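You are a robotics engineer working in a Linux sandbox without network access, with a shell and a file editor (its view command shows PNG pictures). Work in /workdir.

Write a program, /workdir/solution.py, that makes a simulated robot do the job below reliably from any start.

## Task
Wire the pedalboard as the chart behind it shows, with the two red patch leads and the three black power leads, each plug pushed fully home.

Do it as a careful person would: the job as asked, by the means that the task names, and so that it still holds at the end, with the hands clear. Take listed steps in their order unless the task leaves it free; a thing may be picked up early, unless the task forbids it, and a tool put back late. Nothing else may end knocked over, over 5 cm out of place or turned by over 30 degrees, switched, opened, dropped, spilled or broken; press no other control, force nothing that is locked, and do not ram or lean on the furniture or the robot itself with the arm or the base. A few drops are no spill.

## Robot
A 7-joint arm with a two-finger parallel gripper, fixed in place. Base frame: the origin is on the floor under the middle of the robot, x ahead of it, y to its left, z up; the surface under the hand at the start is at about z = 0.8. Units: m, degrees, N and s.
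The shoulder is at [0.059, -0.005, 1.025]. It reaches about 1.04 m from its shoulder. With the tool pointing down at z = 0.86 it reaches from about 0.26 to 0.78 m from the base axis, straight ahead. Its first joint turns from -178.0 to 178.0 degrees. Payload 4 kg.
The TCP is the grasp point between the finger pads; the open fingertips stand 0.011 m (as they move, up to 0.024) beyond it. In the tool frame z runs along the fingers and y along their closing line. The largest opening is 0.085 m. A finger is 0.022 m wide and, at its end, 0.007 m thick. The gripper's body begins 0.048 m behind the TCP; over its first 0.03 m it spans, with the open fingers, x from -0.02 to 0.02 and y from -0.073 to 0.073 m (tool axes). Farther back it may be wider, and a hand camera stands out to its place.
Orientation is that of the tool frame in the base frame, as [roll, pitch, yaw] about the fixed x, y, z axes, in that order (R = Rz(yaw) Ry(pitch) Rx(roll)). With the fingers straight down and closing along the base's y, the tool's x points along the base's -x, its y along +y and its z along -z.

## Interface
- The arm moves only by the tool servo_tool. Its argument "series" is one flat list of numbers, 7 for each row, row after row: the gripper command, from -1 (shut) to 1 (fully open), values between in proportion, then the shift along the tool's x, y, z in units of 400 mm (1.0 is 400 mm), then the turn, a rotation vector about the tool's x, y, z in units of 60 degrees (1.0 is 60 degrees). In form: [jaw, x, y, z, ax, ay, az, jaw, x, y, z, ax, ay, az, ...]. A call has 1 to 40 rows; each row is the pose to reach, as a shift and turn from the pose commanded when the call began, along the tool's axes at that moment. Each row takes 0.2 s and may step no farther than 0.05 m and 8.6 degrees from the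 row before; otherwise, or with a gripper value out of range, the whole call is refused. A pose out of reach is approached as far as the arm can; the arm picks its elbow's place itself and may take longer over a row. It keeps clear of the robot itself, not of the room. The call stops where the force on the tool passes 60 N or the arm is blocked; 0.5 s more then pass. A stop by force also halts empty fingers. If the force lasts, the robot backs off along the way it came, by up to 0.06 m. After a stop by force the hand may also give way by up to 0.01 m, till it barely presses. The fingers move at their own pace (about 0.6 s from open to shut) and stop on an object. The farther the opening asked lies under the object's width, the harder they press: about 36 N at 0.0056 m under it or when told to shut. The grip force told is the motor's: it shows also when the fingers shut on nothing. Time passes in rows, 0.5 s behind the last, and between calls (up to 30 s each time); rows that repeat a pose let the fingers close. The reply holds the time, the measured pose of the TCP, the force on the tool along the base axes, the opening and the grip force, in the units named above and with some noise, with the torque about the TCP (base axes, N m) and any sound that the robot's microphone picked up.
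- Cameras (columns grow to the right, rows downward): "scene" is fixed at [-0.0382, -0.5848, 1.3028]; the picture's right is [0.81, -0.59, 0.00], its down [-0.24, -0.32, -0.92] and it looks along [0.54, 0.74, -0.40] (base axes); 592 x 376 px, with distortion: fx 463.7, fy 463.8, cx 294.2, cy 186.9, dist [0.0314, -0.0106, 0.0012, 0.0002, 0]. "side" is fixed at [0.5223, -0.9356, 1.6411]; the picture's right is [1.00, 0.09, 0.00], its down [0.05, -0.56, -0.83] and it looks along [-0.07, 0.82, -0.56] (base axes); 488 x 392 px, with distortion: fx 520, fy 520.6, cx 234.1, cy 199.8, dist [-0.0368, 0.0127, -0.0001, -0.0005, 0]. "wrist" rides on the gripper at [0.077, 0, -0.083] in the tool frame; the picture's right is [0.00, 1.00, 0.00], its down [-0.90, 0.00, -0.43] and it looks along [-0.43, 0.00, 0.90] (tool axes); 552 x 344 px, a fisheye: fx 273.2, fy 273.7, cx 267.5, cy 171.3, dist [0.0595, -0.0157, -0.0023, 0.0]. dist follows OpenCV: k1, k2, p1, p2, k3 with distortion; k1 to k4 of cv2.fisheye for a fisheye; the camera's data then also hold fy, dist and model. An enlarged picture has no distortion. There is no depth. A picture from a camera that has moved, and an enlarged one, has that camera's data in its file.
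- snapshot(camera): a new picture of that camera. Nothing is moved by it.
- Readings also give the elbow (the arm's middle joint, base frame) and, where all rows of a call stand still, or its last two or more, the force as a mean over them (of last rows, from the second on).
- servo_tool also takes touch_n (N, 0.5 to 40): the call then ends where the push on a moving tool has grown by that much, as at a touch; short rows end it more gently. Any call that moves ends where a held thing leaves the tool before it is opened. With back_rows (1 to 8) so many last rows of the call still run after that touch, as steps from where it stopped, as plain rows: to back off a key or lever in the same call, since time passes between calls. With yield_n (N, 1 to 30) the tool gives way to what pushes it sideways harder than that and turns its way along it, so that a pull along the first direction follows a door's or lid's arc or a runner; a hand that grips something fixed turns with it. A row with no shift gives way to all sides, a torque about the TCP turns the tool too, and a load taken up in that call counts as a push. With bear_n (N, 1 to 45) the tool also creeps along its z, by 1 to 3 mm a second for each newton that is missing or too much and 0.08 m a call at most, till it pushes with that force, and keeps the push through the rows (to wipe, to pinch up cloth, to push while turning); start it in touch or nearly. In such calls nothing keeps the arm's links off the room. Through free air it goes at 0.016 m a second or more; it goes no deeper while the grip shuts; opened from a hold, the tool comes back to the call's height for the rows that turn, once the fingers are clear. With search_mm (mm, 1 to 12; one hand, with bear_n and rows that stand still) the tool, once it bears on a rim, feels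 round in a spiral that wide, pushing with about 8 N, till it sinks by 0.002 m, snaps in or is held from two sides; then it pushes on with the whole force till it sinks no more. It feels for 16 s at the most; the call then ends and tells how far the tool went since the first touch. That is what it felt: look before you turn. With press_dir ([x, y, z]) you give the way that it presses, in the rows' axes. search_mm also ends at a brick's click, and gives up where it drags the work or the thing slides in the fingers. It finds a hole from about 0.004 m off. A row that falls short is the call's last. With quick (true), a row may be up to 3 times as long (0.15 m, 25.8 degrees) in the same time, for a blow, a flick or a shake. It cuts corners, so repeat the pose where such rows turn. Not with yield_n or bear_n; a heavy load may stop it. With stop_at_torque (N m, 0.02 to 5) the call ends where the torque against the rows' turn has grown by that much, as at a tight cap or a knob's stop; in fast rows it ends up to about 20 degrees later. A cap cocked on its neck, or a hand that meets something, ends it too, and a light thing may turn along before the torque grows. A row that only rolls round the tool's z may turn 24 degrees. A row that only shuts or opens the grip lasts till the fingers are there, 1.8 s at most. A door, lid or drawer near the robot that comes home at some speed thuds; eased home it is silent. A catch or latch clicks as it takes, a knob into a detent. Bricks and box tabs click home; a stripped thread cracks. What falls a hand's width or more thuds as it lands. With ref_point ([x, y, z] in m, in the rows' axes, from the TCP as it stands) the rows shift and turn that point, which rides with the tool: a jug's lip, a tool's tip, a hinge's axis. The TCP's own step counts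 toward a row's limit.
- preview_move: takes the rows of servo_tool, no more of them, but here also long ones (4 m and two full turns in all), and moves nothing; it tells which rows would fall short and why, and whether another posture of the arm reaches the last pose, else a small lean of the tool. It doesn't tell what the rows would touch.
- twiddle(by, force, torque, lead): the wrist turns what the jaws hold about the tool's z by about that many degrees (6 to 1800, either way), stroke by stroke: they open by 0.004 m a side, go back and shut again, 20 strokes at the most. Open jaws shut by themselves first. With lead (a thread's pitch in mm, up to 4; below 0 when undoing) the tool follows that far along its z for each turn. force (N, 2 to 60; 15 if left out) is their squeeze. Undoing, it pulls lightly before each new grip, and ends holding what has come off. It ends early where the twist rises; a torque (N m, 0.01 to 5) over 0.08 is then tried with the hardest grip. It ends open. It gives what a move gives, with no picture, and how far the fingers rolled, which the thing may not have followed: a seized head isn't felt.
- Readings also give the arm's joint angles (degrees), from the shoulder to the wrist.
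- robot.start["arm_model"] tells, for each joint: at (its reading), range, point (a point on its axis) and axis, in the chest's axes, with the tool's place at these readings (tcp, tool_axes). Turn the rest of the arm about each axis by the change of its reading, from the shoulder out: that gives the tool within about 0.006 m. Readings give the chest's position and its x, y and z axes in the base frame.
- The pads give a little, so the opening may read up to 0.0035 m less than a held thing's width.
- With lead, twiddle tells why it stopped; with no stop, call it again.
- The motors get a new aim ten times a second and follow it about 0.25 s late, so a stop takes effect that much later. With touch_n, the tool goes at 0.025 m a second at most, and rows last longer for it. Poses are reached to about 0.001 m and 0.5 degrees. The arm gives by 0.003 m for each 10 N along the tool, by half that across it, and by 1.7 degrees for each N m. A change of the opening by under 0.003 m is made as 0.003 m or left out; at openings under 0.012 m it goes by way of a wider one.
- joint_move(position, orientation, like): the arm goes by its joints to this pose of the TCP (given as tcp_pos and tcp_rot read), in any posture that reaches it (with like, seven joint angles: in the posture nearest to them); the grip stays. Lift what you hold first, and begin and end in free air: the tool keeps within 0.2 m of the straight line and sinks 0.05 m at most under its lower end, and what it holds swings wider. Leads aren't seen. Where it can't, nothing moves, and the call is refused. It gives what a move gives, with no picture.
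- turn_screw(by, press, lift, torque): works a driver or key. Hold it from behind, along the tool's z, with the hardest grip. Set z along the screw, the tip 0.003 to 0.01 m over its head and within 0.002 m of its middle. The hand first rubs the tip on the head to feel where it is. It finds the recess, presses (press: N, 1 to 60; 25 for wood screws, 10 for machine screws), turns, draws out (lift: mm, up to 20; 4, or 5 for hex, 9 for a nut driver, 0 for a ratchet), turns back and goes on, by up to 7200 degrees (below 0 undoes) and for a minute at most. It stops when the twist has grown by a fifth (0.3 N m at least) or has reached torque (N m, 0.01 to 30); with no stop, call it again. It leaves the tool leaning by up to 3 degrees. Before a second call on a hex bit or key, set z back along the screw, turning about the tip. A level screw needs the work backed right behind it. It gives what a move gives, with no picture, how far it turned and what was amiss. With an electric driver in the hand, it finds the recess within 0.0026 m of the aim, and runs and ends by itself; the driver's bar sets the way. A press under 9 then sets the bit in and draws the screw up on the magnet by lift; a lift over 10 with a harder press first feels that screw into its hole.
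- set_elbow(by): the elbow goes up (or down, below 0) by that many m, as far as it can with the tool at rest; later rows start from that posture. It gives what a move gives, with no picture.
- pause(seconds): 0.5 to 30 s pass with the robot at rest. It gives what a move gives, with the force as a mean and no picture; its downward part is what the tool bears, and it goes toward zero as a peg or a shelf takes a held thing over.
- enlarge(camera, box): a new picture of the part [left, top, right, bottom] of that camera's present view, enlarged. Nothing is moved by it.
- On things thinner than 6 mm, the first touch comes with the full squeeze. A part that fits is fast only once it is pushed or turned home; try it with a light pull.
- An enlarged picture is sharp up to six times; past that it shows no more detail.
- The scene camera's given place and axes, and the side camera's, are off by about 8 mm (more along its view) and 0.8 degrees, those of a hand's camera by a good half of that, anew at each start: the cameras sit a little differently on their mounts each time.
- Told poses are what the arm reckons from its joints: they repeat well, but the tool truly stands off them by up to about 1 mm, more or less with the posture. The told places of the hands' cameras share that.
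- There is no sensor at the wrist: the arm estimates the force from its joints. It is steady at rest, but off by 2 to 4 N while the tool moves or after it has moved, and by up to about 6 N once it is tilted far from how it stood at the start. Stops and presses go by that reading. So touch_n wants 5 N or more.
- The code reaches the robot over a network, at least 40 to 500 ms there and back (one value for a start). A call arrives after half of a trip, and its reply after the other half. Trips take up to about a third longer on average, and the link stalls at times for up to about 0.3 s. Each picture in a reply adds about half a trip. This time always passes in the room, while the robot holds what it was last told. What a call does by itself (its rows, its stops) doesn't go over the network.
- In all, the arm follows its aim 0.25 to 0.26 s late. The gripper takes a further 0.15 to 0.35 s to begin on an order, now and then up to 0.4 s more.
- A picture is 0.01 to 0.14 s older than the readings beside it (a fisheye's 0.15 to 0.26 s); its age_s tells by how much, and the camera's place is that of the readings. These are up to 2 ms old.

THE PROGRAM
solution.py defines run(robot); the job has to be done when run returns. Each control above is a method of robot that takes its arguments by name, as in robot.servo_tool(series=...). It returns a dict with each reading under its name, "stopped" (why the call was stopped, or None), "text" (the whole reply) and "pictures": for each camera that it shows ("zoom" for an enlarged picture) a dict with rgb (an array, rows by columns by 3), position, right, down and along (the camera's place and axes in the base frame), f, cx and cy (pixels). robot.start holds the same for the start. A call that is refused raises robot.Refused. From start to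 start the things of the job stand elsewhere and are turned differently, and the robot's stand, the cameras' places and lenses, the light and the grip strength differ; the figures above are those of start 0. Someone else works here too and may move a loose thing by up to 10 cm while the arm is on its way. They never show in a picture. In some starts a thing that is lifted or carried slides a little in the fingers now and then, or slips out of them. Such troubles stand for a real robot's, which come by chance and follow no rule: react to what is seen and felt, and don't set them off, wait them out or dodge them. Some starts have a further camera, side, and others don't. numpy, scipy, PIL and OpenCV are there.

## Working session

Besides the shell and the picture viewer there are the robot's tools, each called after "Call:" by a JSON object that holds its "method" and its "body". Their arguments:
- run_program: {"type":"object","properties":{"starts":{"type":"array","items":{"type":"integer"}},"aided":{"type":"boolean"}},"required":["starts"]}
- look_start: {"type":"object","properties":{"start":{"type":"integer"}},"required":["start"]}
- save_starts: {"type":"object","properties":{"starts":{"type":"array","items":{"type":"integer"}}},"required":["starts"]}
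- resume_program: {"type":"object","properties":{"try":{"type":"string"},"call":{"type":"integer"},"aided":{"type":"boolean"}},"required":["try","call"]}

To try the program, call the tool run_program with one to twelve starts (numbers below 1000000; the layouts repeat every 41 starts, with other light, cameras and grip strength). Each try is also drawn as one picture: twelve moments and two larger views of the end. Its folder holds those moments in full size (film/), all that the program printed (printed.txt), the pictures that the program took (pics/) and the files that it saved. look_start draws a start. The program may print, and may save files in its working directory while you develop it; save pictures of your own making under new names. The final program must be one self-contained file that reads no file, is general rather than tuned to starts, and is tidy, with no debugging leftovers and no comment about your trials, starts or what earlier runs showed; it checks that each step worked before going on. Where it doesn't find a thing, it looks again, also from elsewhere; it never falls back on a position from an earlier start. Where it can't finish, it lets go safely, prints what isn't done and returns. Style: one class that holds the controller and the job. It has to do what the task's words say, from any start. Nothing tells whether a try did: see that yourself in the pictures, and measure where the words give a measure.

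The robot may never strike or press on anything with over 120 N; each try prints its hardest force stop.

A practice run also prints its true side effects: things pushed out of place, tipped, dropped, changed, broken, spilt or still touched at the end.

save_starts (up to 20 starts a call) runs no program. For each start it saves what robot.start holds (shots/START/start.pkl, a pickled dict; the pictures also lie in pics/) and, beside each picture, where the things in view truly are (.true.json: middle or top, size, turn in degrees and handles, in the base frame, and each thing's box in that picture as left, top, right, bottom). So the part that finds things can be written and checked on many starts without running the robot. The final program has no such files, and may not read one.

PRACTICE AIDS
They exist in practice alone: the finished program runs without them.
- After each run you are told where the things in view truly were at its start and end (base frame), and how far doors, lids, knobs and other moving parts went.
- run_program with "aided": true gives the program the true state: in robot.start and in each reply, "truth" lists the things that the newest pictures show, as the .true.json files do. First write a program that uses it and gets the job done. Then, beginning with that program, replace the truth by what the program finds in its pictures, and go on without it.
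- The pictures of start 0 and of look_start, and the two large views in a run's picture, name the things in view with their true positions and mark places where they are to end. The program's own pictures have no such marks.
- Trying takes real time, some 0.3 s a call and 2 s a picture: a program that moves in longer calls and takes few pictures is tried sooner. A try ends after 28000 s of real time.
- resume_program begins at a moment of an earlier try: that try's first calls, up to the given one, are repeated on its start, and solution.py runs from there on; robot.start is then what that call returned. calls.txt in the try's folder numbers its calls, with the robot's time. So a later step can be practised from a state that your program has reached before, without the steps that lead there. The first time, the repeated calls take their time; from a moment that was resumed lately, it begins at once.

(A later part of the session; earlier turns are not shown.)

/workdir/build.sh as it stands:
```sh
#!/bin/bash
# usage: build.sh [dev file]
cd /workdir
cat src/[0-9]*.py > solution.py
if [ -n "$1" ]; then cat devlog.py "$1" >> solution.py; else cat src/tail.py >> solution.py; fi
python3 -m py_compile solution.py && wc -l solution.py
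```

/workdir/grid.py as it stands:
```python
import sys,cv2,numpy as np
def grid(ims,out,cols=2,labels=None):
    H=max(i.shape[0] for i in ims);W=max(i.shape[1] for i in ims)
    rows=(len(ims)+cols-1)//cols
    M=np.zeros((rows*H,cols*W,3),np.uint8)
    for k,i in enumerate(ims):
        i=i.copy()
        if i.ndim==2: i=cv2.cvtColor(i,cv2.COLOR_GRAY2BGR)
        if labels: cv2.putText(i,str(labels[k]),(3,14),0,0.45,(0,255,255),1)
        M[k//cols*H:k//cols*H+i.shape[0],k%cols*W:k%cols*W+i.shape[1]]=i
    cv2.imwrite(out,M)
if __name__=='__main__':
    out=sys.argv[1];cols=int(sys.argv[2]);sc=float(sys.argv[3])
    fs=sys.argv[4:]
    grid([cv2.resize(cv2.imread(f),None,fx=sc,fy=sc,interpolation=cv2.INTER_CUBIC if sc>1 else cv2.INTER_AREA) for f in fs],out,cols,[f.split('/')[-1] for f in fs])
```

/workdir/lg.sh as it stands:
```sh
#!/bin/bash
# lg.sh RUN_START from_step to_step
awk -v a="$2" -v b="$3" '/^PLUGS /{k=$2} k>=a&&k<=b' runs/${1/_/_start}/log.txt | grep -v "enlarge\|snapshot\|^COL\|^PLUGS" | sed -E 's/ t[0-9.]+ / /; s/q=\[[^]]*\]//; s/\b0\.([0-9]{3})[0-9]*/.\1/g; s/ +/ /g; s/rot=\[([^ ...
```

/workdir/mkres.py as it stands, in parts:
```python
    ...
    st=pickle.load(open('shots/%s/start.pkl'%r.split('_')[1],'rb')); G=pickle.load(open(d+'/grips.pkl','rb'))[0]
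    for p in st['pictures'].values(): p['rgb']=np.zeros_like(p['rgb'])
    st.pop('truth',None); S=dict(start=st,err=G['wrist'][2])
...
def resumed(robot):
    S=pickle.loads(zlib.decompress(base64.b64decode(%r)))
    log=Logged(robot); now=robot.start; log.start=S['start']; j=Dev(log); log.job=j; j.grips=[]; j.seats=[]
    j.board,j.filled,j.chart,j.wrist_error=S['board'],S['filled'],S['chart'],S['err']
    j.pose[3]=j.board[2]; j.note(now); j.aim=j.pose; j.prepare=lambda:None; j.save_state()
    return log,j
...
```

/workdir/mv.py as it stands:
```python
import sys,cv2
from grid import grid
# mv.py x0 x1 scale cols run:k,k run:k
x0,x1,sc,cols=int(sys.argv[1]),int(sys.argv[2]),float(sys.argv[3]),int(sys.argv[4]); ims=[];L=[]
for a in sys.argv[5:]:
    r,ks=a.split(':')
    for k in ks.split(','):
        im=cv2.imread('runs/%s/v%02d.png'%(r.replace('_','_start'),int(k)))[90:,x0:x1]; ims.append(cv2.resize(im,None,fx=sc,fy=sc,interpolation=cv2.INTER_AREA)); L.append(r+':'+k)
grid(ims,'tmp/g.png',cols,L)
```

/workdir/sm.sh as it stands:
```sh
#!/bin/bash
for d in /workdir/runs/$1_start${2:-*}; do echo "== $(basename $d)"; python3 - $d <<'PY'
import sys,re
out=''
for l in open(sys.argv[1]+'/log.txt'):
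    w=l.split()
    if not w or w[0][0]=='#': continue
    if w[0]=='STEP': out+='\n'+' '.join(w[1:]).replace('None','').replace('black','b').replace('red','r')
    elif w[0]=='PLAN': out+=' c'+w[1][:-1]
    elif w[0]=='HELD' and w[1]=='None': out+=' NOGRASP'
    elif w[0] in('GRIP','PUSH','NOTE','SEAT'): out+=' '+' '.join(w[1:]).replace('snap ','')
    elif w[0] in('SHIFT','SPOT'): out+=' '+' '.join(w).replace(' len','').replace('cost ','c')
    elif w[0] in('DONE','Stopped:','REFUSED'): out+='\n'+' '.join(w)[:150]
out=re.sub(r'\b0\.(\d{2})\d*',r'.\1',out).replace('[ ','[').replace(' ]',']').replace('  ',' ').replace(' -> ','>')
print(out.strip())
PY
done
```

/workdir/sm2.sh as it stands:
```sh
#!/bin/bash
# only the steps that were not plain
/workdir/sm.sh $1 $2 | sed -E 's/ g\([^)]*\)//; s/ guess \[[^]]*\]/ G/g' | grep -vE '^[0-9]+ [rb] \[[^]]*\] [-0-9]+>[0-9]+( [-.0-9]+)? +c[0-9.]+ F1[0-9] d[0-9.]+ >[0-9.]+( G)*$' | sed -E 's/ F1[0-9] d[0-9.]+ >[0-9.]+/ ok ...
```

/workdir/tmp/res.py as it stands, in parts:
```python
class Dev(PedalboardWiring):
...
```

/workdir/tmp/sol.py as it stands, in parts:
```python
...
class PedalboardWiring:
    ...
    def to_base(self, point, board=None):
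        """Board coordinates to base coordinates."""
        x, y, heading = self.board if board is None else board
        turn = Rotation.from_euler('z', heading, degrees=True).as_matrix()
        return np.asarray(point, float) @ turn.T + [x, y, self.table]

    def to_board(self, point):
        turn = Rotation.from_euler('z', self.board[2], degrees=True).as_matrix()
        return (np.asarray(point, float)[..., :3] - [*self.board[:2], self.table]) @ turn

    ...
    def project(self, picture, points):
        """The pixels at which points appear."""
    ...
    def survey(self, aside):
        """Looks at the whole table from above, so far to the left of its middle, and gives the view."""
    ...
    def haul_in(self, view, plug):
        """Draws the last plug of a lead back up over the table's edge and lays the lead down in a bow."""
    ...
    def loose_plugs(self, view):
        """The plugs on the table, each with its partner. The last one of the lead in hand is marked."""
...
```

Call:
{"method": "run_program", "body": {"starts": [278,280,282,284,248,252,256,259,260,261,262,263]}}

```text
start 278: the program ran to its end; ended at 1150 s after 486 calls; force stops 0; side effects: none; picture: runs/055_start278/film.png
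truly, at the start (base frame, m): red patch lead middle [0.163, 0.626, 0.803]; patch plug middle [0.229, 0.527, 0.807], turned -148.0 degrees; patch plug middle [0.263, 0.561, 0.807], turned -147.0 degrees; red patch lead middle [0.346, 0.368, 0.803]; patch plug middle [0.297, 0.477, 0.807], turned 175.0 degrees; patch plug middle [0.344, 0.488, 0.807], turned 172.0 degrees; black power lead middle [0.003, 0.599, 0.802]; power plug middle [0.106, 0.557, 0.805], turned -101.0 degrees; power plug middle [0.114, 0.604, 0.805], turned -101.0 degrees; black power lead middle [0.266, 0.381, 0.802]; power plug middle [0.181, 0.454, 0.805], turned -153.0 degrees; power plug middle [0.219, 0.483, 0.805], turned 61.0 degrees; black power lead middle [0.499, 0.276, 0.802]; power plug middle [0.398, 0.325, 0.805], turned -138.0 degrees; power plug middle [0.428, 0.363, 0.805], turned 76.0 degrees
truly, at the end (base frame, m): red patch lead middle [0.184, 0.556, 0.826]; patch plug middle [0.285, 0.615, 0.849], turned -140.0 degrees; patch plug middle [0.24, 0.659, 0.849], turned 137.0 degrees; red patch lead middle [0.336, 0.425, 0.828]; patch plug middle [0.33, 0.571, 0.849], turned -42.0 degrees; patch plug middle [0.481, 0.422, 0.849], turned 110.0 degrees; black power lead middle [0.229, 0.53, 0.835]; power plug middle [0.375, 0.516, 0.849], turned -58.0 degrees; power plug middle [0.213, 0.676, 0.849], turned 139.0 degrees; black power lead middle [0.28, 0.466, 0.826]; power plug middle [0.302, 0.588, 0.849], turned -42.0 degrees; power plug middle [0.4, 0.492, 0.849], turned 87.0 degrees; black power lead middle [0.395, 0.352, 0.827]; power plug middle [0.425, 0.467, 0.849], turned 115.0 degrees; power plug middle [0.498, 0.395, 0.849], turned 149.0 degrees; pedalboard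 middle [0.406, 0.587, 0.845], turned -45.0 degrees

start 280: the program ran to its end; ended at 1109 s after 458 calls; force stops 0; side effects: none; picture: runs/055_start280/film.png
truly, at the start (base frame, m): red patch lead middle [0.267, 0.475, 0.803]; patch plug middle [0.326, 0.371, 0.807], turned 80.0 degrees; patch plug middle [0.357, 0.399, 0.807], turned -153.0 degrees; red patch lead middle [0.512, 0.231, 0.803]; patch plug middle [0.408, 0.291, 0.807], turned -148.0 degrees; patch plug middle [0.44, 0.327, 0.807], turned -155.0 degrees; black power lead middle [0.186, 0.507, 0.802]; power plug middle [0.198, 0.397, 0.805], turned 173.0 degrees; power plug middle [0.213, 0.404, 0.805], turned 16.0 degrees; black power lead middle [0.382, 0.146, 0.802]; power plug middle [0.315, 0.235, 0.805], turned 26.0 degrees; power plug middle [0.359, 0.255, 0.805], turned 27.0 degrees; black power lead middle [0.547, 0.07, 0.802]; power plug middle [0.448, 0.121, 0.805], turned -144.0 degrees; power plug middle [0.479, 0.158, 0.805], turned 68.0 degrees; pedalboard middle [0.472, 0.429, 0.845], turned -45.0 degrees
truly, at the end (base frame, m): red patch lead middle [0.248, 0.401, 0.826]; patch plug middle [0.351, 0.458, 0.849], turned -65.0 degrees; patch plug middle [0.307, 0.503, 0.849], turned 137.0 degrees; red patch lead middle [0.397, 0.268, 0.829]; patch plug middle [0.395, 0.414, 0.849], turned -20.0 degrees; patch plug middle [0.544, 0.263, 0.849], turned 132.0 degrees; black power lead middle [0.294, 0.373, 0.835]; power plug middle [0.439, 0.358, 0.849], turned -47.0 degrees; power plug middle [0.28, 0.52, 0.849], turned 136.0 degrees; black power lead middle [0.357, 0.302, 0.826]; power plug middle [0.368, 0.431, 0.849], turned -31.0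 degrees; power plug middle [0.464, 0.333, 0.849], turned -39.0 degrees; black power lead middle [0.45, 0.198, 0.827]; power plug middle [0.489, 0.308, 0.849], turned 101.0 degrees; power plug middle [0.561, 0.236, 0.849], turned 129.0 degrees; pedalboard middle [0.472, 0.429, 0.845], turned -45.0 degrees

start 282: the program ran to its end; ended at 1096 s after 466 calls; force stops 0; side effects: none; picture: runs/055_start282/film.png
truly, at the start (base frame, m): red patch lead middle [0.377, 0.486, 0.803]; patch plug middle [0.403, 0.372, 0.807], turned 112.0 degrees; patch plug middle [0.448, 0.388, 0.807], turned -168.0 degrees; red patch lead middle [0.65, 0.201, 0.803]; patch plug middle [0.535, 0.233, 0.807], turned -134.0 degrees; patch plug middle [0.556, 0.275, 0.807], turned -141.0 degrees; black power lead middle [0.251, 0.496, 0.802]; power plug middle [0.251, 0.384, 0.805], turned -178.0 degrees; power plug middle [0.298, 0.394, 0.805], turned 108.0 degrees; black power lead middle [0.515, 0.197, 0.802]; power plug middle [0.405, 0.218, 0.805], turned -124.0 degrees; power plug middle [0.424, 0.262, 0.805], turned 91.0 degrees; black power lead middle [0.659, 0.04, 0.802]; power plug middle [0.557, 0.086, 0.805], turned -135.0 degrees; power plug middle [0.586, 0.124, 0.805], turned 68.0 degrees
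truly, at the end (base frame, m): red patch lead middle [0.377, 0.377, 0.826]; patch plug middle [0.477, 0.437, 0.849], turned -77.0 degrees; patch plug middle [0.433, 0.482, 0.849], turned 137.0 degrees; red patch lead middle [0.521, 0.244, 0.831]; patch plug middle [0.52, 0.392, 0.849], turned -44.0 degrees; patch plug middle [0.667, 0.239, 0.849], turned 131.0 degrees; black power lead middle [0.419, 0.356, 0.836]; power plug middle [0.564, 0.336, 0.849], turned 153.0 degrees; power plug middle [0.406, 0.5, 0.849], turned 135.0 degrees; black power lead middle [0.477, 0.283, 0.83]; power plug middle [0.493, 0.409, 0.849], turned -34.0 degrees; power plug middle [0.588, 0.31, 0.849], turned 133.0 degrees; black power lead middle [0.573, 0.175, 0.827]; power plug middle [0.612, 0.285, 0.849], turned -39.0 degrees; power plug middle [0.683, 0.211, 0.849], turned 18.0 degrees; pedalboard middle [0.597, 0.405, 0.845], turned -46.0 degrees

start 284: the program ran to its end; ended at 1016 s after 416 calls; force stops 0; side effects: none; picture: runs/055_start284/film.png
truly, at the start (base frame, m): red patch lead middle [0.263, 0.509, 0.803]; patch plug middle [0.303, 0.397, 0.807], turned 131.0 degrees; patch plug middle [0.344, 0.422, 0.807], turned -159.0 degrees; red patch lead middle [0.528, 0.157, 0.803]; patch plug middle [0.433, 0.234, 0.807], turned -156.0 degrees; patch plug middle [0.473, 0.261, 0.807], turned -166.0 degrees; black power lead middle [0.147, 0.491, 0.802]; power plug middle [0.184, 0.386, 0.805], turned -159.0 degrees; power plug middle [0.225, 0.411, 0.805], turned 127.0 degrees; black power lead middle [0.357, 0.239, 0.802]; power plug middle [0.267, 0.305, 0.805], turned -147.0 degrees; power plug middle [0.303, 0.337, 0.805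], turned 67.0 degrees; black power lead middle [0.532, -0.007, 0.802]; power plug middle [0.48, 0.092, 0.805], turned 15.0 degrees; power plug middle [0.527, 0.104, 0.805], turned 15.0 degrees; pedalboard middle [0.509, 0.404, 0.845], turned -47.0 degrees
truly, at the end (base frame, m): red patch lead middle [0.285, 0.38, 0.826]; patch plug middle [0.389, 0.436, 0.849], turned 140.0 degrees; patch plug middle [0.346, 0.482, 0.849], turned 136.0 degrees; red patch lead middle [0.436, 0.242, 0.826]; patch plug middle [0.431, 0.391, 0.849], turned 77.0 degrees; patch plug middle [0.578, 0.236, 0.849], turned 130.0 degrees; black power lead middle [0.331, 0.353, 0.833]; power plug middle [0.475, 0.334, 0.849], turned -57.0 degrees; power plug middle [0.319, 0.5, 0.849], turned 138.0 degrees; black power lead middle [0.405, 0.281, 0.838]; power plug middle [0.405, 0.408, 0.849], turned -3.0 degrees; power plug middle [0.499, 0.309, 0.849], turned -50.0 degrees; black power lead middle [0.482, 0.174, 0.825]; power plug middle [0.523, 0.283, 0.849], turned -40.0 degrees; power plug middle [0.594, 0.209, 0.849], turned 126.0 degrees; pedalboard middle [0.509, 0.404, 0.845], turned -47.0 degrees

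start 248: the program ran to its end; ended at 1169 s after 435 calls; force stops 0; side effects: none; picture: runs/055_start248/film.png
truly, at the start (base frame, m): red patch lead middle [0.332, 0.443, 0.803]; patch plug middle [0.382, 0.335, 0.807], turned 136.0 degrees; patch plug middle [0.42, 0.363, 0.807], turned -154.0 degrees; red patch lead middle [0.547, 0.169, 0.806]; patch plug middle [0.46, 0.251, 0.807], turned -39.0 degrees; patch plug middle [0.499, 0.278, 0.807], turned 36.0 degrees; black power lead middle [0.156, 0.542, 0.802]; power plug middle [0.171, 0.431, 0.805], turned -170.0 degrees; power plug middle [0.216, 0.448, 0.805], turned 42.0 degrees; black power lead middle [0.372, 0.25, 0.802]; power plug middle [0.286, 0.291, 0.805], turned -111.0 degrees; power plug middle [0.298, 0.338, 0.805], turned 88.0 degrees; black power lead middle [0.547, 0.147, 0.802]; power plug middle [0.435, 0.144, 0.805], turned -117.0 degrees; power plug middle [0.445, 0.191, 0.806], turned 101.0 degrees
truly, at the end (base frame, m): red patch lead middle [0.282, 0.379, 0.826]; patch plug middle [0.384, 0.439, 0.849], turned 155.0 degrees; patch plug middle [0.339, 0.483, 0.849], turned 138.0 degrees; red patch lead middle [0.432, 0.251, 0.828]; patch plug middle [0.428, 0.395, 0.849], turned -4.0 degrees; patch plug middle [0.579, 0.245, 0.849], turned 135.0 degrees; black power lead middle [0.329, 0.352, 0.835]; power plug middle [0.474, 0.34, 0.849], turned -126.0 degrees; power plug middle [0.312, 0.499, 0.849], turned 136.0 degrees; black power lead middle [0.366, 0.308, 0.825]; power plug middle [0.401, 0.411, 0.849], turned 18.0 degrees; power plug middle [0.499, 0.315, 0.849], turned 122.0 degrees; black power lead middle [0.487, 0.179, 0.826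]; power plug middle [0.524, 0.29, 0.849], turned -50.0 degrees; power plug middle [0.596, 0.218, 0.849], turned 29.0 degrees; pedalboard middle [0.505, 0.41, 0.845], turned -45.0 degrees

start 252: the program ran to its end; ended at 962 s after 425 calls; force stops 0; side effects: none; picture: runs/055_start252/film.png
truly, at the start (base frame, m): red patch lead middle [0.208, 0.617, 0.803]; patch plug middle [0.256, 0.507, 0.807], turned 135.0 degrees; patch plug middle [0.295, 0.535, 0.807], turned -155.0 degrees; red patch lead middle [0.473, 0.302, 0.804]; patch plug middle [0.379, 0.376, 0.807], turned -95.0 degrees; patch plug middle [0.416, 0.408, 0.807], turned -143.0 degrees; black power lead middle [0.108, 0.652, 0.802]; power plug middle [0.12, 0.541, 0.805], turned -173.0 degrees; power plug middle [0.166, 0.556, 0.805], turned 140.0 degrees; black power lead middle [0.387, 0.366, 0.802]; power plug middle [0.281, 0.404, 0.805], turned -135.0 degrees; power plug middle [0.307, 0.445, 0.805], turned 71.0 degrees; black power lead middle [0.497, 0.175, 0.802]; power plug middle [0.393, 0.213, 0.805], turned -132.0 degrees; power plug middle [0.419, 0.254, 0.805], turned 79.0 degrees
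truly, at the end (base frame, m): red patch lead middle [0.247, 0.466, 0.826]; patch plug middle [0.349, 0.524, 0.849], turned 162.0 degrees; patch plug middle [0.304, 0.569, 0.849], turned 138.0 degrees; red patch lead middle [0.396, 0.335, 0.827]; patch plug middle [0.393, 0.48, 0.849], turned 132.0 degrees; patch plug middle [0.543, 0.33, 0.849], turned 133.0 degrees; black power lead middle [0.294, 0.439, 0.834]; power plug middle [0.438, 0.425, 0.849], turned 145.0 degrees; power plug middle [0.277, 0.585, 0.849], turned 134.0 degrees; black power lead middle [0.369, 0.37, 0.83]; power plug middle [0.366, 0.497, 0.849], turned 117.0 degrees; power plug middle [0.463, 0.4, 0.849], turned -47.0 degrees; black power lead middle [0.45, 0.264, 0.825]; power plug middle [0.488, 0.375, 0.849], turned -40.0 degrees; power plug middle [0.56, 0.303, 0.849], turned 126.0 degrees; pedalboard middle [0.47, 0.495, 0.845], turned -45.0 degrees

start 256: the program ran to its end; ended at 1007 s after 426 calls; force stops 0; side effects: none; picture: runs/055_start256/film.png
truly, at the start (base frame, m): red patch lead middle [0.32, 0.444, 0.803]; patch plug middle [0.394, 0.351, 0.807], turned 53.0 degrees; patch plug middle [0.425, 0.387, 0.807], turned -141.0 degrees; red patch lead middle [0.576, 0.244, 0.803]; patch plug middle [0.465, 0.287, 0.807], turned -140.0 degrees; patch plug middle [0.491, 0.327, 0.807], turned -149.0 degrees; black power lead middle [0.134, 0.551, 0.802]; power plug middle [0.179, 0.448, 0.805], turned 109.0 degrees; power plug middle [0.218, 0.477, 0.805], turned -152.0 degrees; black power lead middle [0.384, 0.323, 0.805]; power plug middle [0.295, 0.378, 0.805], turned -128.0 degrees; power plug middle [0.344, 0.434, 0.805], turned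 32.0 degrees; black power lead middle [0.56, 0.077, 0.802]; power plug middle [0.489, 0.163, 0.805], turned -164.0 degrees; power plug middle [0.531, 0.185, 0.805], turned 40.0 degrees
truly, at the end (base frame, m): red patch lead middle [0.314, 0.41, 0.829]; patch plug middle [0.414, 0.475, 0.849], turned -43.0 degrees; patch plug middle [0.366, 0.516, 0.849], turned -44.0 degrees; red patch lead middle [0.473, 0.289, 0.83]; patch plug middle [0.461, 0.434, 0.849], turned 137.0 degrees; patch plug middle [0.621, 0.294, 0.849], turned 137.0 degrees; black power lead middle [0.364, 0.389, 0.828]; power plug middle [0.509, 0.382, 0.849], turned 148.0 degrees; power plug middle [0.338, 0.531, 0.849], turned 142.0 degrees; black power lead middle [0.421, 0.326, 0.83]; power plug middle [0.433, 0.449, 0.849], turned 125.0 degrees; power plug middle [0.536, 0.358, 0.849], turned 136.0 degrees; black power lead middle [0.532, 0.223, 0.826]; power plug middle [0.562, 0.335, 0.849], turned -28.0 degrees; power plug middle [0.639, 0.268, 0.849], turned 132.0 degrees; pedalboard middle [0.536, 0.454, 0.845], turned -41.0 degrees

start 259: the program ran to its end; ended at 1673 s after 651 calls; force stops 0; side effects: none; picture: runs/055_start259/film.png
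truly, at the start (base frame, m): red patch lead middle [0.154, 0.576, 0.803]; patch plug middle [0.207, 0.47, 0.807], turned 136.0 degrees; patch plug middle [0.245, 0.499, 0.807], turned -154.0 degrees; red patch lead middle [0.437, 0.272, 0.804]; patch plug middle [0.341, 0.344, 0.807], turned 43.0 degrees; patch plug middle [0.378, 0.374, 0.807], turned 43.0 degrees; black power lead middle [0.029, 0.661, 0.802]; power plug middle [0.051, 0.551, 0.805], turned -173.0 degrees; power plug middle [0.095, 0.57, 0.805], turned -163.0 degrees; black power lead middle [0.228, 0.325, 0.802]; power plug middle [0.138, 0.391, 0.805], turned -149.0 degrees; power plug middle [0.175, 0.423, 0.805], turned 54.0 degrees; black power lead middle [0.487, 0.22, 0.803]; power plug middle [0.376, 0.221, 0.805], turned -126.0 degrees; power plug middle [0.386, 0.268, 0.806], turned -18.0 degrees; pedalboard middle [0.391, 0.513, 0.845], turned -42.0 degrees
truly, at the end (base frame, m): red patch lead middle [0.13, 0.426, 0.828]; patch plug middle [0.268, 0.536, 0.849], turned 139.0 degrees; patch plug middle [0.048, 0.384, 0.69], turned 90.0 degrees; red patch lead middle [0.325, 0.349, 0.828]; patch plug middle [0.315, 0.494, 0.849], turned -40.0 degrees; patch plug middle [0.472, 0.352, 0.849], turned 132.0 degrees; black power lead middle [0.026, 0.658, 0.802]; power plug middle [0.045, 0.548, 0.806], turned -173.0 degrees; power plug middle [0.06, 0.558, 0.806], turned 8.0 degrees; black power lead middle [0.27, 0.387, 0.825]; power plug middle [0.287, 0.51, 0.849], turned -36.0 degrees; power plug middle [0.388, 0.418, 0.849], turned 105.0 degrees; black power lead middle [0.388, 0.279, 0.826]; power plug middle [0.415, 0.394, 0.849], turned 92.0 degrees; power plug middle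 [0.49, 0.325, 0.849], turned 124.0 degrees; pedalboard middle [0.391, 0.513, 0.845], turned -42.0 degrees
truly, parts that move: left low cupboard door turns from 0 (shut) to 108 (open) degrees: 0 at the start, 0 to 0 on the way, 0 at the end

start 260: the program ran to its end; ended at 964 s after 397 calls; force stops 0; side effects: none; picture: runs/055_start260/film.png
truly, at the start (base frame, m): red patch lead middle [0.349, 0.464, 0.808]; patch plug middle [0.443, 0.388, 0.807], turned 74.0 degrees; patch plug middle [0.462, 0.432, 0.807], turned -161.0 degrees; red patch lead middle [0.65, 0.212, 0.803]; patch plug middle [0.557, 0.287, 0.807], turned -158.0 degrees; patch plug middle [0.594, 0.317, 0.807], turned -165.0 degrees; black power lead middle [0.229, 0.612, 0.802]; power plug middle [0.287, 0.516, 0.805], turned -170.0 degrees; power plug middle [0.322, 0.549, 0.805], turned 116.0 degrees; black power lead middle [0.334, 0.32, 0.801]; power plug middle [0.281, 0.418, 0.805], turned 16.0 degrees; power plug middle [0.327, 0.431, 0.805], turned 16.0 degrees; black power lead middle [0.615, 0.121, 0.802]; power plug middle [0.527, 0.189, 0.805], turned -149.0 degrees; power plug middle [0.563, 0.22, 0.805], turned 60.0 degrees; pedalboard middle [0.563, 0.483, 0.845], turned -43.0 degrees
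truly, at the end (base frame, m): red patch lead middle [0.335, 0.451, 0.827]; patch plug middle [0.441, 0.507, 0.849], turned -46.0 degrees; patch plug middle [0.395, 0.55, 0.849], turned 139.0 degrees; red patch lead middle [0.495, 0.32, 0.828]; patch plug middle [0.486, 0.465, 0.849], turned -39.0 degrees; patch plug middle [0.642, 0.32, 0.849], turned 134.0 degrees; black power lead middle [0.388, 0.42, 0.835]; power plug middle [0.533, 0.411, 0.849], turned -49.0 degrees; power plug middle [0.367, 0.566, 0.849], turned 138.0 degrees; black power lead middle [0.44, 0.358, 0.826]; power plug middle [0.459, 0.481, 0.849], turned -37.0 degrees; power plug middle [0.559, 0.387, 0.849], turned -40.0 degrees; black power lead middle [0.552, 0.251, 0.826]; power plug middle [0.585, 0.363, 0.849], turned -41.0 degrees; power plug middle [0.66, 0.294, 0.849], turned -38.0 degrees; pedalboard middle [0.563, 0.483, 0.845], turned -43.0 degrees

start 261: the program ran to its end; ended at 1054 s after 470 calls; force stops 0; side effects: none; picture: runs/055_start261/film.png
truly, at the start (base frame, m): red patch lead middle [0.314, 0.578, 0.803]; patch plug middle [0.367, 0.471, 0.807], turned 138.0 degrees; patch plug middle [0.404, 0.501, 0.807], turned -152.0 degrees; red patch lead middle [0.513, 0.326, 0.803]; patch plug middle [0.428, 0.409, 0.807], turned -163.0 degrees; patch plug middle [0.467, 0.436, 0.807], turned -168.0 degrees; black power lead middle [0.099, 0.612, 0.802]; power plug middle [0.179, 0.534, 0.805], turned -133.0 degrees; power plug middle [0.204, 0.575, 0.805], turned 81.0 degrees; black power lead middle [0.316, 0.407, 0.802]; power plug middle [0.217, 0.459, 0.805], turned -139.0 degrees; power plug middle [0.248, 0.496, 0.805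], turned 72.0 degrees; black power lead middle [0.514, 0.194, 0.802]; power plug middle [0.435, 0.273, 0.805], turned -159.0 degrees; power plug middle [0.475, 0.299, 0.805], turned 47.0 degrees
truly, at the end (base frame, m): red patch lead middle [0.279, 0.522, 0.826]; patch plug middle [0.381, 0.58, 0.849], turned 174.0 degrees; patch plug middle [0.337, 0.625, 0.849], turned 138.0 degrees; red patch lead middle [0.427, 0.39, 0.83]; patch plug middle [0.425, 0.536, 0.849], turned -31.0 degrees; patch plug middle [0.574, 0.384, 0.849], turned 133.0 degrees; black power lead middle [0.323, 0.497, 0.835]; power plug middle [0.47, 0.48, 0.849], turned -43.0 degrees; power plug middle [0.31, 0.642, 0.849], turned -53.0 degrees; black power lead middle [0.378, 0.43, 0.829]; power plug middle [0.398, 0.553, 0.849], turned 132.0 degrees; power plug middle [0.494, 0.455, 0.849], turned 134.0 degrees; black power lead middle [0.479, 0.32, 0.827]; power plug middle [0.519, 0.43, 0.849], turned 123.0 degrees; power plug middle [0.591, 0.357, 0.849], turned 111.0 degrees; pedalboard middle [0.502, 0.55, 0.845], turned -45.0 degrees

start 262: the program ran to its end; ended at 1145 s after 474 calls; force stops 0; side effects: none; picture: runs/055_start262/film.png
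truly, at the start (base frame, m): red patch lead middle [0.219, 0.621, 0.804]; patch plug middle [0.255, 0.507, 0.807], turned 34.0 degrees; patch plug middle [0.298, 0.531, 0.807], turned 30.0 degrees; red patch lead middle [0.493, 0.291, 0.806]; patch plug middle [0.401, 0.369, 0.807], turned -153.0 degrees; patch plug middle [0.44, 0.397, 0.807], turned 46.0 degrees; black power lead middle [0.053, 0.65, 0.802]; power plug middle [0.107, 0.552, 0.805], turned 47.0 degrees; power plug middle [0.143, 0.583, 0.805], turned -143.0 degrees; black power lead middle [0.342, 0.355, 0.802]; power plug middle [0.236, 0.391, 0.805], turned -130.0 degrees; power plug middle [0.261, 0.432, 0.805], turned 84.0 degrees; black power lead middle [0.568, 0.244, 0.802]; power plug middle [0.459, 0.271, 0.805], turned -154.0 degrees; power plug middle [0.48, 0.314, 0.805], turned 84.0 degrees
truly, at the end (base frame, m): red patch lead middle [0.24, 0.492, 0.827]; patch plug middle [0.338, 0.556, 0.849], turned 140.0 degrees; patch plug middle [0.292, 0.599, 0.849], turned 139.0 degrees; red patch lead middle [0.396, 0.367, 0.829]; patch plug middle [0.384, 0.514, 0.849], turned -39.0 degrees; patch plug middle [0.541, 0.371, 0.849], turned 134.0 degrees; black power lead middle [0.287, 0.467, 0.836]; power plug middle [0.432, 0.461, 0.849], turned -68.0 degrees; power plug middle [0.264, 0.614, 0.849], turned 140.0 degrees; black power lead middle [0.375, 0.404, 0.833]; power plug middle [0.356, 0.53, 0.849], turned 135.0 degrees; power plug middle [0.458, 0.437, 0.849], turned -44.0 degrees; black power lead middle [0.457, 0.298, 0.826]; power plug middle [0.484, 0.414, 0.849], turned 7.0 degrees; power plug middle [0.559, 0.345, 0.849], turned 126.0 degrees; pedalboard middle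 [0.46, 0.533, 0.845], turned -42.0 degrees

start 263: the program ran to its end; ended at 1308 s after 591 calls; force stops 0; side effects: none; picture: runs/055_start263/film.png
truly, at the start (base frame, m): red patch lead middle [0.453, 0.158, 0.804]; patch plug middle [0.442, 0.038, 0.807], turned -176.0 degrees; patch plug middle [0.489, 0.046, 0.807], turned -173.0 degrees; red patch lead middle [0.443, -0.18, 0.803]; patch plug middle [0.454, -0.061, 0.807], turned 147.0 degrees; patch plug middle [0.5, -0.075, 0.807], turned 141.0 degrees; black power lead middle [0.444, 0.238, 0.802]; power plug middle [0.421, 0.128, 0.805], turned 169.0 degrees; power plug middle [0.469, 0.129, 0.805], turned 24.0 degrees; black power lead middle [0.4, -0.042, 0.802]; power plug middle [0.342, 0.052, 0.805], turned -166.0 degrees; power plug middle [0.386, 0.069, 0.805], turned 33.0 degrees; black power lead middle [0.358, -0.372, 0.802]; power plug middle [0.333, -0.263, 0.805], turned 168.0 degrees; power plug middle [0.381, -0.263, 0.805], turned 16.0 degrees; pedalboard middle [0.603, -0.078, 0.845], turned -88.0 degrees
truly, at the end (base frame, m): red patch lead middle [0.428, 0.053, 0.826]; patch plug middle [0.543, 0.026, 0.849], turned 100.0 degrees; patch plug middle [0.54, 0.088, 0.849], turned 94.0 degrees; red patch lead middle [0.449, -0.146, 0.827]; patch plug middle [0.545, -0.037, 0.849], turned -54.0 degrees; patch plug middle [0.553, -0.249, 0.849], turned 90.0 degrees; black power lead middle [0.444, 0.0, 0.835]; power plug middle [0.54, -0.108, 0.849], turned 88.0 degrees; power plug middle [0.532, 0.119, 0.848], turned 97.0 degrees; black power lead middle [0.466, -0.101, 0.831]; power plug middle [0.537, -0.006, 0.849], turned -90.0 degrees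; power plug middle [0.541, -0.143, 0.849], turned -87.0 degrees; black power lead middle [0.44, -0.234, 0.825]; power plug middle [0.543, -0.178, 0.849], turned -81.0 degrees; power plug middle [0.547, -0.28, 0.849], turned 57.0 degrees; pedalboard middle [0.612, -0.078, 0.845], turned -88.0 degrees
```

```bash
cd /workdir; ./sm2.sh 055 2>&1 | grep -E "^==|FAIL|fail|GIVEWAY|TURNOVER|RESEAT|HAUL|moved|nolineup|search|REFUSED|Stopped|held|DONE|F2[0-9]" | cut -c1-190
```

```text
== 055_start248
DONE 10 435
== 055_start252
DONE 10 425
== 055_start256
DONE 10 426
== 055_start259
10 r [-.39 .12] 177>2 HAUL SHIFT .15 back .02 held GIVEWAY G
11 r [-.38 .16] 177>2 HAUL SHIFT .15 back .02 held GIVEWAY G
12 r [-.37 .16] 177>2 HAUL SHIFT .15 back .02 nopinch G
13 r [-.38 .16] 177>2 HAUL SHIFT .14 back .02 nopinch G
14 r [-.38 .16] 177>2 HAUL SHIFT .16 back .02 held GIVEWAY G
15 r [-.38 .16] 177>2 HAUL SHIFT .18 back .02 nopinch G
16 r [-.38 .16] 177>2 HAUL SHIFT .19 back .02 nopinch G
17 r [-.37 .16] 177>2 HAUL SHIFT .15 back .02 nopinch G
18 r [-.38 .16] 177>2 HAUL SHIFT .14 back .02 nopinch G
19 r [-.38 .16] 177>2 HAUL SHIFT .17 back .02 nopinch G
20 r [-.38 .14] 177>2 HAUL SHIFT .14 back .02 held GIVEWAY G
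21 r [-.37 .16] 177>2 HAUL SHIFT .21 back .02 nopinch G
22 r [-.37 .16] 177>2 HAUL SHIFT .23 back .02 nopinch G
23 r [-.37 .16] 177>2 HAUL SHIFT .19 back .02 nopinch G
24 r [-.37 .16] 177>2 HAUL SHIFT .14 back .02 nopinch G
25 r [-.37 .16] 177>2 HAUL SHIFT .15 back .02 nopinch G
26 r [-.38 .16] 177>2 HAUL SHIFT .15 back .02 held GIVEWAY G
27 r [-.37 .16] 177>2 HAUL SHIFT .18 back .02 nopinch G
28 r [-.38 .16] 177>2 HAUL SHIFT .21 back .02 nopinch 3:0.6 G
29 r [-.38 .16] 177>2 HAUL SHIFT .14 back .02 held GIVEWAY
Stopped: a plug could not be found, taken or pushed home.
DONE 7 651
== 055_start260
DONE 10 397
== 055_start261
DONE 10 470
== 055_start262
DONE 10 474
== 055_start263
7 r [-.17 .27] 87>2 c0.6 F22 d30.7 >32.7 located [1. 0.4 -0.2]
10 b [-.03 .02] 136>7 nomeasure SPOT [-.08 -.07] -44 SHIFT .17 back .16 held
14 b [-.19 -.18] 105>10 c0.3 ok moved [5.2 -1.6 0.4] located [-0.2 0.2 0.6]
DONE 10 591
== 055_start278
1 r [-.05 -.03] 57>9 .01 c0.1 ok moved [2.5 -0.6 0.8] located [-2.6 0.6 -0.8]
6 b [-.14 .03] 76>7 c0.0 ok moved [2.3 -0.9 0.8] located [-2.1 1. -0.8] moved [2.2 -1.2 0.8] located [-2.4 1.3 -0.8]
DONE 10 486
== 055_start280
DONE 10 458
== 055_start282
11 b [-.12 .19] 40>1 c0.0 ok moved [0.9 -2.9 0.7] located [-0.6 2.9 -0.5]
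DONE 10 466
== 055_start284
DONE 10 416
```

```bash
cd /workdir; ./sm.sh 055 259 2>/dev/null | head -12 | cut -c1-170; ./lg.sh 055_259 9 10 150 | cut -c1-150 | head -70
```

```text
== 055_start259
1 r [-.05 -.09] 83>9 .01 c0.2 F16 d30.8 >30.9
2 r [-.12 .00] 49>5 c0.0 F16 d29.5 >29.7
3 b [-.15 .09] 83>7 c0.0 F16 d9.6 >9.8
4 b [-.19 .13] 91>4 c0.0 F13 d9.8 >10.2
5 r [-.04 .10] -100>2 -.01 c0.4 nose SPOT [-.13 .13] -100 SHIFT .17 back .04
6 b [-.16 -.18] 123>8 c0.0 F13 d9.7 >9.8
7 b [-.04 -.16] -14>10 c2.1 nose SPOT [-.08 -.22] -39 SHIFT .07 back .10
8 b [-.08 -.21] -37>10 c0.0 F16 d10.0 >10.4
9 r [-.22 .36] 180>3 .28 c0.1 g(2.4,3.6,-4) F19 d29.7 >30.0 guess [-.39 .12]
10 r [-.39 .12] 177>2 HAUL SHIFT .15 back .02 held GIVEWAY guess [-.38 .16]
11 r [-.38 .16] 177>2 HAUL SHIFT .15 back .02 held GIVEWAY guess [-.37 .16]
STEP 9 red [-.226 .366] 180 -> 3 .285
 #272 s20 b=[-.209 .305 .218] r17.7 F=[0.6, -1.3, 0.5] op=.021 
 #273 s8 b=[-.226 .366 .200] r47.3 F=[1.5, -1.9, 1.5] op=.021 {'mean force': [1.54, -1.74, 1.52]}
 #274 s7 b=[-.260 .405 .130] r47.5 F=[0.2, -0.1, -0.3] op=.021 {'mean force': [0.07, -0.05, -0.23]}
 #276 s6 b=[-.261 .327 .130] r47.6 F=[0.2, -0.8, 0.5] op=.021 {'mean force': [0.35, -1.16, 0.39]}
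PLAN 0.15
GRASP err (array([-316.7, -445.4, 807. ]), 0) pose [0. 0.] op .024
 #278 s6 b=[-.222 .367 .130] r44.3 F=[1.9, -1.8, 0.3] op=.024 {'mean force': [1.7, -1.59, 0.25]}
 #279 s21 {T10} b=[-.222 .367 .033] r44.4 F=[1.8, -2.4, 1.8] op=.024 
 #280 s10 {T6} b=[-.221 .367 .025] r44.4 F=[0.2, -2.4, 1.9] op=.024 
 #281 s2 b=[-.221 .367 .026 ] r44.4 F=[0.2, -2.5, 1.9] op=.014 {'mean force': [0.23, -2.41, 1.94]}
HELD namespace(colour='red', tip=array([-.053, -0. , .019 ]), lean=0, opening=.014, taken_at=array([ -.070, .552, .826 , 224.4 , -0. , -0.1 ]))
 #282 s12 {T7.0} b=[-.221 .367 .130] r44.4 F=[2.0, -0.7, 0.1] op=.014 
 #283 s18 {T7.0} b=[-.134 .359 .269] r44.4 F=[0.5, -2.3, 0.0] op=.014 
 #284 s20 {T7.0} b=[-.118 .286 .328] r-103.1 F=[-0.6, -1.1, 0.6] op=.014 
 #285 s5 {T7.0} b=[-.115 .273 .340] r-132.2 F=[1.6, -2.0, 0.2] op=.014 
 #286 s9 {T7.0} b=[-.100 .285 .270] r-132.1 F=[1.0, -0.7, 0.7] op=.014 
 #287 s24 {T7.0} b=[-.108 .105 .129] r-132.6 F=[0.4, -0.4, 0.4] op=.014 
 #288 s14 {T10} b=[-.108 .106 .068 ] r-132.1 F=[1.4, 1.6, 1.0] op=.014 
 #289 s5 b=[-.108 .106 .068] r-132.1 F=[1.3, 1.5, 0.9] op=.014 {'mean force': [1.35, 1.51, 0.94]}
GRIP g(2.4,3.6,-4)
 #291 s9 {T10} b=[-.072 .103 .068] r-132.3 F=[0.1, 0.3, 0.1] op=.014 
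 #292 s5 b=[-.072 .103 .068] r-132.3 F=[0.1, 0.3, 0.1] op=.014 {'mean force': [0.09, 0.24, 0.14]}
HOLE [-0.4 0.7 -0.2]
 #294 s5 b=[-.059 .104 .067] r-132.3 F=[0.0, -1.4, -1.0] op=.014 {'mean force': [0.02, -1.18, -1.05]}
 #295 s18 {T5} b=[-.042 .104 .068 ] r-132.2 F=[-0.5, -0.5, 1.0] op=.014 stopped in row 11: the force on the tool changed by as much as was asked; the 
 #296 s7 {'bear_n': 10, 'press_dir': [-.998, -.001, .062], 'ref_point': [-.051, .002, .022]} b=[-.039 .105 .068] r-132.1 F=[-5.4, -7.0, 2.9] op=.014 {
 #297 s7 {'bear_n': 13, 'press_dir': [-.998, -.002, .052], 'ref_point': [-.051, .002, .022]} b=[-.034 .105 .068] r-132.1 F=[-6.2, -10.8, 2.4] op=.014 
 #298 s7 {'bear_n': 16, 'press_dir': [-.998, -.003, .052], 'ref_point': [-.051, .002, .022]} b=[-.030 .105 .067] r-132.1 F=[-7.3, -13.0, 4.6] op=.014 
 #299 s7 {'bear_n': 19, 'press_dir': [-.998, -.002, .048], 'ref_point': [-.051, .002, .022]} b=[-.022 .105 .068] r-132.1 F=[-9.5, -14.9, 3.6] op=.014 
PUSH F19 d29.7
 #300 s4 {'bear_n': 21, 'press_dir': [-.998, -.002, .047], 'ref_point': [-.051, .002, .022]} b=[-.022 .105 .068 ] r-132.0 F=[-11.5, -17.6, 5.1] op=.01
PUSH >30.0
 #301 s5 {'bear_n': 2, 'press_dir': [-.999, -.004, .041], 'ref_point': [-.051, .002, .022]} b=[-.022 .105 .067] r-132.3 F=[-2.5, -1.1, 1.3] op=.014 {'
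 #302 s2 b=[-.021 .104 .068 ] r-132.3 F=[-0.1, -0.3, 1.2] op=.023 {'mean force': [-0.86, -0.67, 1.32]}
 #303 s37 {T7.0} b=[-.022 .104 .240] r-132.4 F=[-0.6, -3.0, -0.6] op=.023 
 #304 s8 b=[-.120 -.000 .309] r-132.3 F=[1.4, -1.5, 1.9] op=.085 {'mean force': [1.24, -1.78, 1.97]}
 #305 joint0 b=[-.120 -.000 0.31 ] r-132.5 F=[1.9, -1.4, 1.8] op=.085 
NOTE guess [-0.39 0.12]
STEP 10 red [-.392 .121] 177 -> 2 None
NOTE HAUL
SHIFT len .150 back 0.02
 #310 s10 b=[-.218 .111 .130] r-136.8 F=[1.9, -0.6, 1.7] op=.016 {'mean force': [1.56, -0.32, 1.3]}
 #311 s21 {T10} b=[-.217 .111 .032] r-137.3 F=[0.8, -2.7, -0.1] op=.016 
 #312 s10 {T6} b=[-.217 .111 .025 ] r-137.3 F=[1.0, -2.2, -0.3] op=.016 
 #313 s2 b=[-.217 .111 .025] r-137.3 F=[0.8, -2.4, 0.0] op=.003 {'mean force': [0.81, -2.33, -0.12]}
 #314 s40 {T7.0} b=[-.117 .146 .184] r156.4 F=[0.7, -1.5, 0.0] op=.003 
 #315 s40 {T7.0} b=[-.098 .152 .204] r144.0 F=[1.4, -1.8, -5.1] op=.003 stopped in row 8: the force on the tool changed by as much as was asked; the c
NOTE held
 #316 s16 b=[-.099 .151 .090] r144.0 F=[1.2, -1.9, 2.6] op=.003 {'mean force': [1.18, -1.92, 2.42]}
 #317 s18 {T7.0} b=[-.179 .175 .090] r137.9 F=[2.4, -0.6, 0.2] op=.003 
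 #318 s14 {T8} b=[-.179 .175 .026] r137.9 F=[0.8, -1.2, 1.9] op=.003 
 #319 s2 b=[-.179 .175 .026] r137.4 F=[0.7, -1.6, 1.0] op=.016 {'mean force': [0.72, -1.55, 1.26]}
 #320 s40 {T7.0} b=[-.178 .174 .124] r137.4 F=[3.9, -2.6, -3.3] op=.016 stopped in row 22: the force on the tool changed by as much as was asked; the 
NOTE GIVEWAY
 #321 s7 b=[-.179 .175 .104] r137.4 F=[1.0, -1.7, 0.5] op=.016 {'mean force': [0.95, -1.67, 0.48]}
 #322 s12 {T7.0} b=[-.158 .129 .104] r137.4 F=[0.8, -1.3, 0.5] op=.016 
 #323 s2 b=[-.158 .129 .104] r137.4 F=[1.0, -1.2, 0.3] op=.046 {'mean force': [0.89, -1.29, 0.49]}
 #324 s29 {T7.0} b=[-.159 .129 .240] r137.4 F=[1.0, -2.5, -0.8] op=.046 
 #325 s17 b=[-.119 -.000 0.31 ] r-132.4 F=[1.9, -2.2, 0.3] op=.085 {'mean force': [2.05, -2.13, 0.3]}
 #326 joint0 b=[-0.12 -0. 0.31] r-132.3 F=[1.4, -2.8, 0.8] op=.085 
 #328 s7 b=[-0.12 .099 .310] r-132.3 F=[2.5, -1.8, -0.4] op=.085 {'mean force': [2.31, -1.77, -0.22]}
NOTE guess [-0.38 0.16]
```

```bash
cd /workdir; python3 mv.py 0 1150 0.55 2 055_259:8,9,10,11,12,29
```

```text
(no output)
```

View /workdir/tmp/g.png

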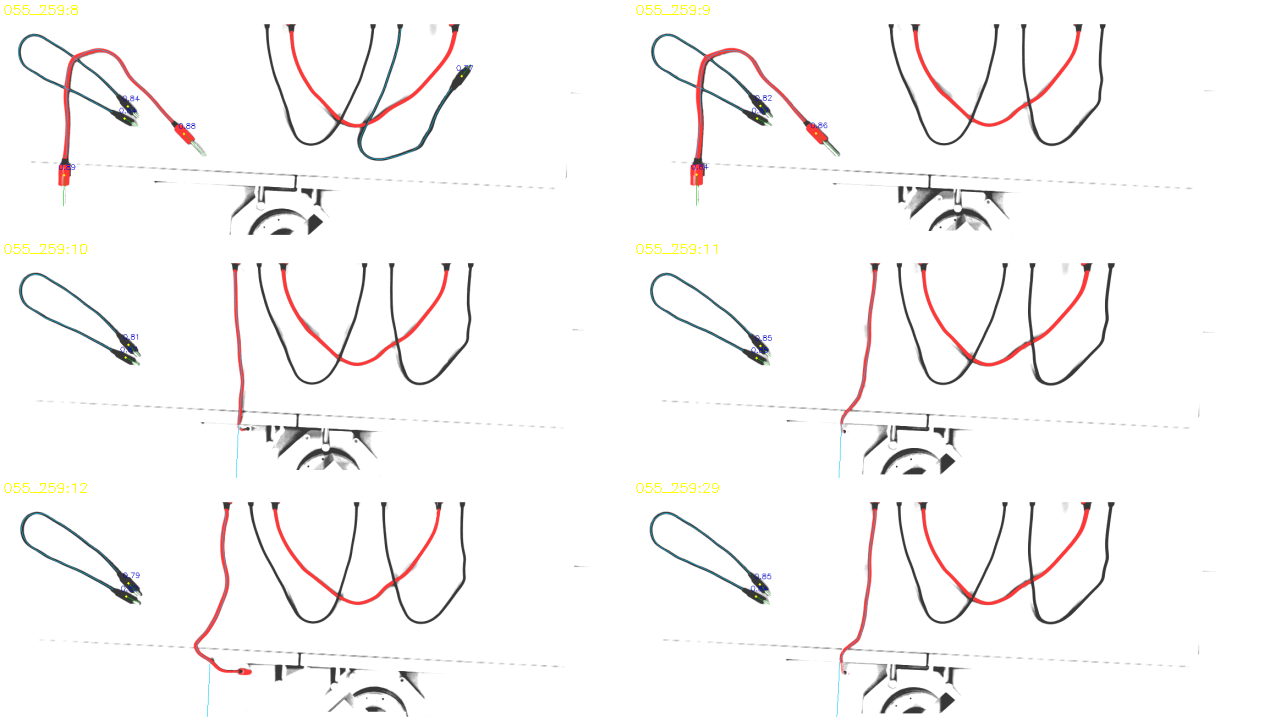

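View /workdir/runs/055_start259/film.png

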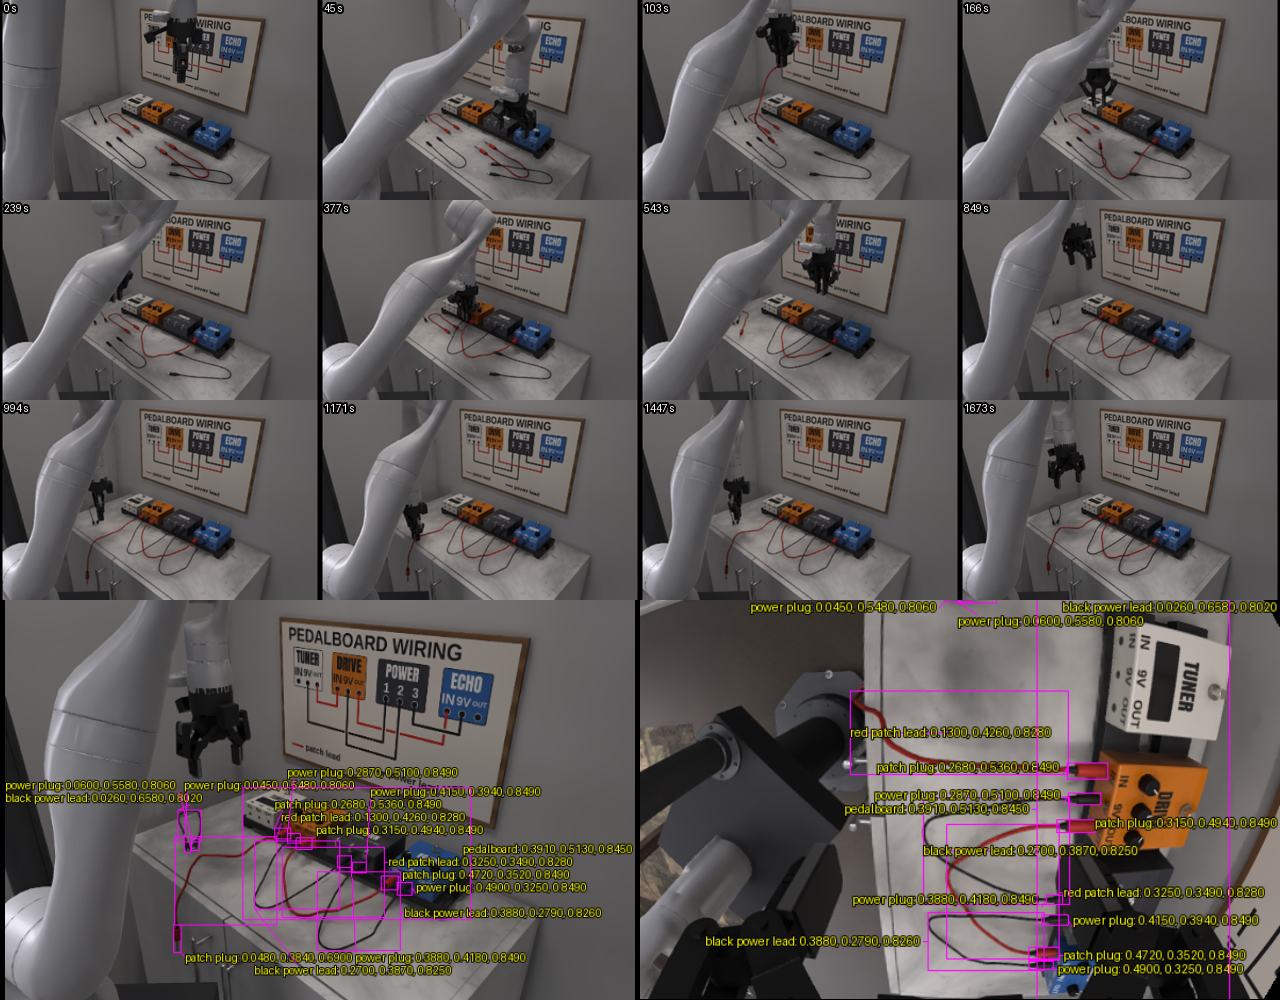

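```bash
cd /workdir; ls runs/055_start259/pics | head -4; cat > tmp/x5.py <<'E'
SH=[]
def shot(j,tag):
    ims=[]
    for cam in CAMS:
        P=j.robot.start['pictures'][cam]
        px=j.project(P,j.to_base([[x,y,z] for x in (-0.3,0) for y in (0.0,0.3) for z in (-0.12,0.25)]))
        lo,hi=np.maximum(px.min(0),0),np.minimum(px.max(0),P['rgb'].shape[1::-1])
        im=j.robot.enlarge(camera=cam,box=[int(v) for v in (*lo,*hi)])['pictures']['zoom']['rgb']
        ims.append(cv2.resize(im,(420,int(420*im.shape[0]/im.shape[1]))))
    im=np.vstack(ims)[:,:,::-1].copy(); cv2.putText(im,tag,(5,18),0,0.5,(0,255,255),1); cv2.imwrite('s%02d.png'%len(SH),im); SH.append(1)
_sv=Dev.servo
def sv(s,poses,**o):
    r=_sv(s,poses,**o)
    if s.jaw<-0.9 or getattr(s,'was',0): shot(s,'%d z%.2f'%(s.robot.n,s.to_board(s.pose)[2]))
    s.was=2 if s.jaw<-0.9 else max(getattr(s,'was',0)-1,0)
    return r
Dev.servo=sv
def run(robot):
    global CAMS
    log,j=resumed(robot); CAMS=[c for c in ('side','scene') if c in log.start['pictures']][:1]
    for _ in range(NH):
        v=j.survey(0.0); P=j.loose_plugs(v); p=[p for p in P if p.is_last][0]
        if p.score>0: break
        j.haul_in(v,p)
    j.loose_plugs(j.survey(0.0))
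NH=1
E
python3 mkres.py 055_259 10 tmp/x5.py
```

```text
000_scene.json
000_scene.png
000_side.json
000_side.png
1963 solution.py
call 305
```

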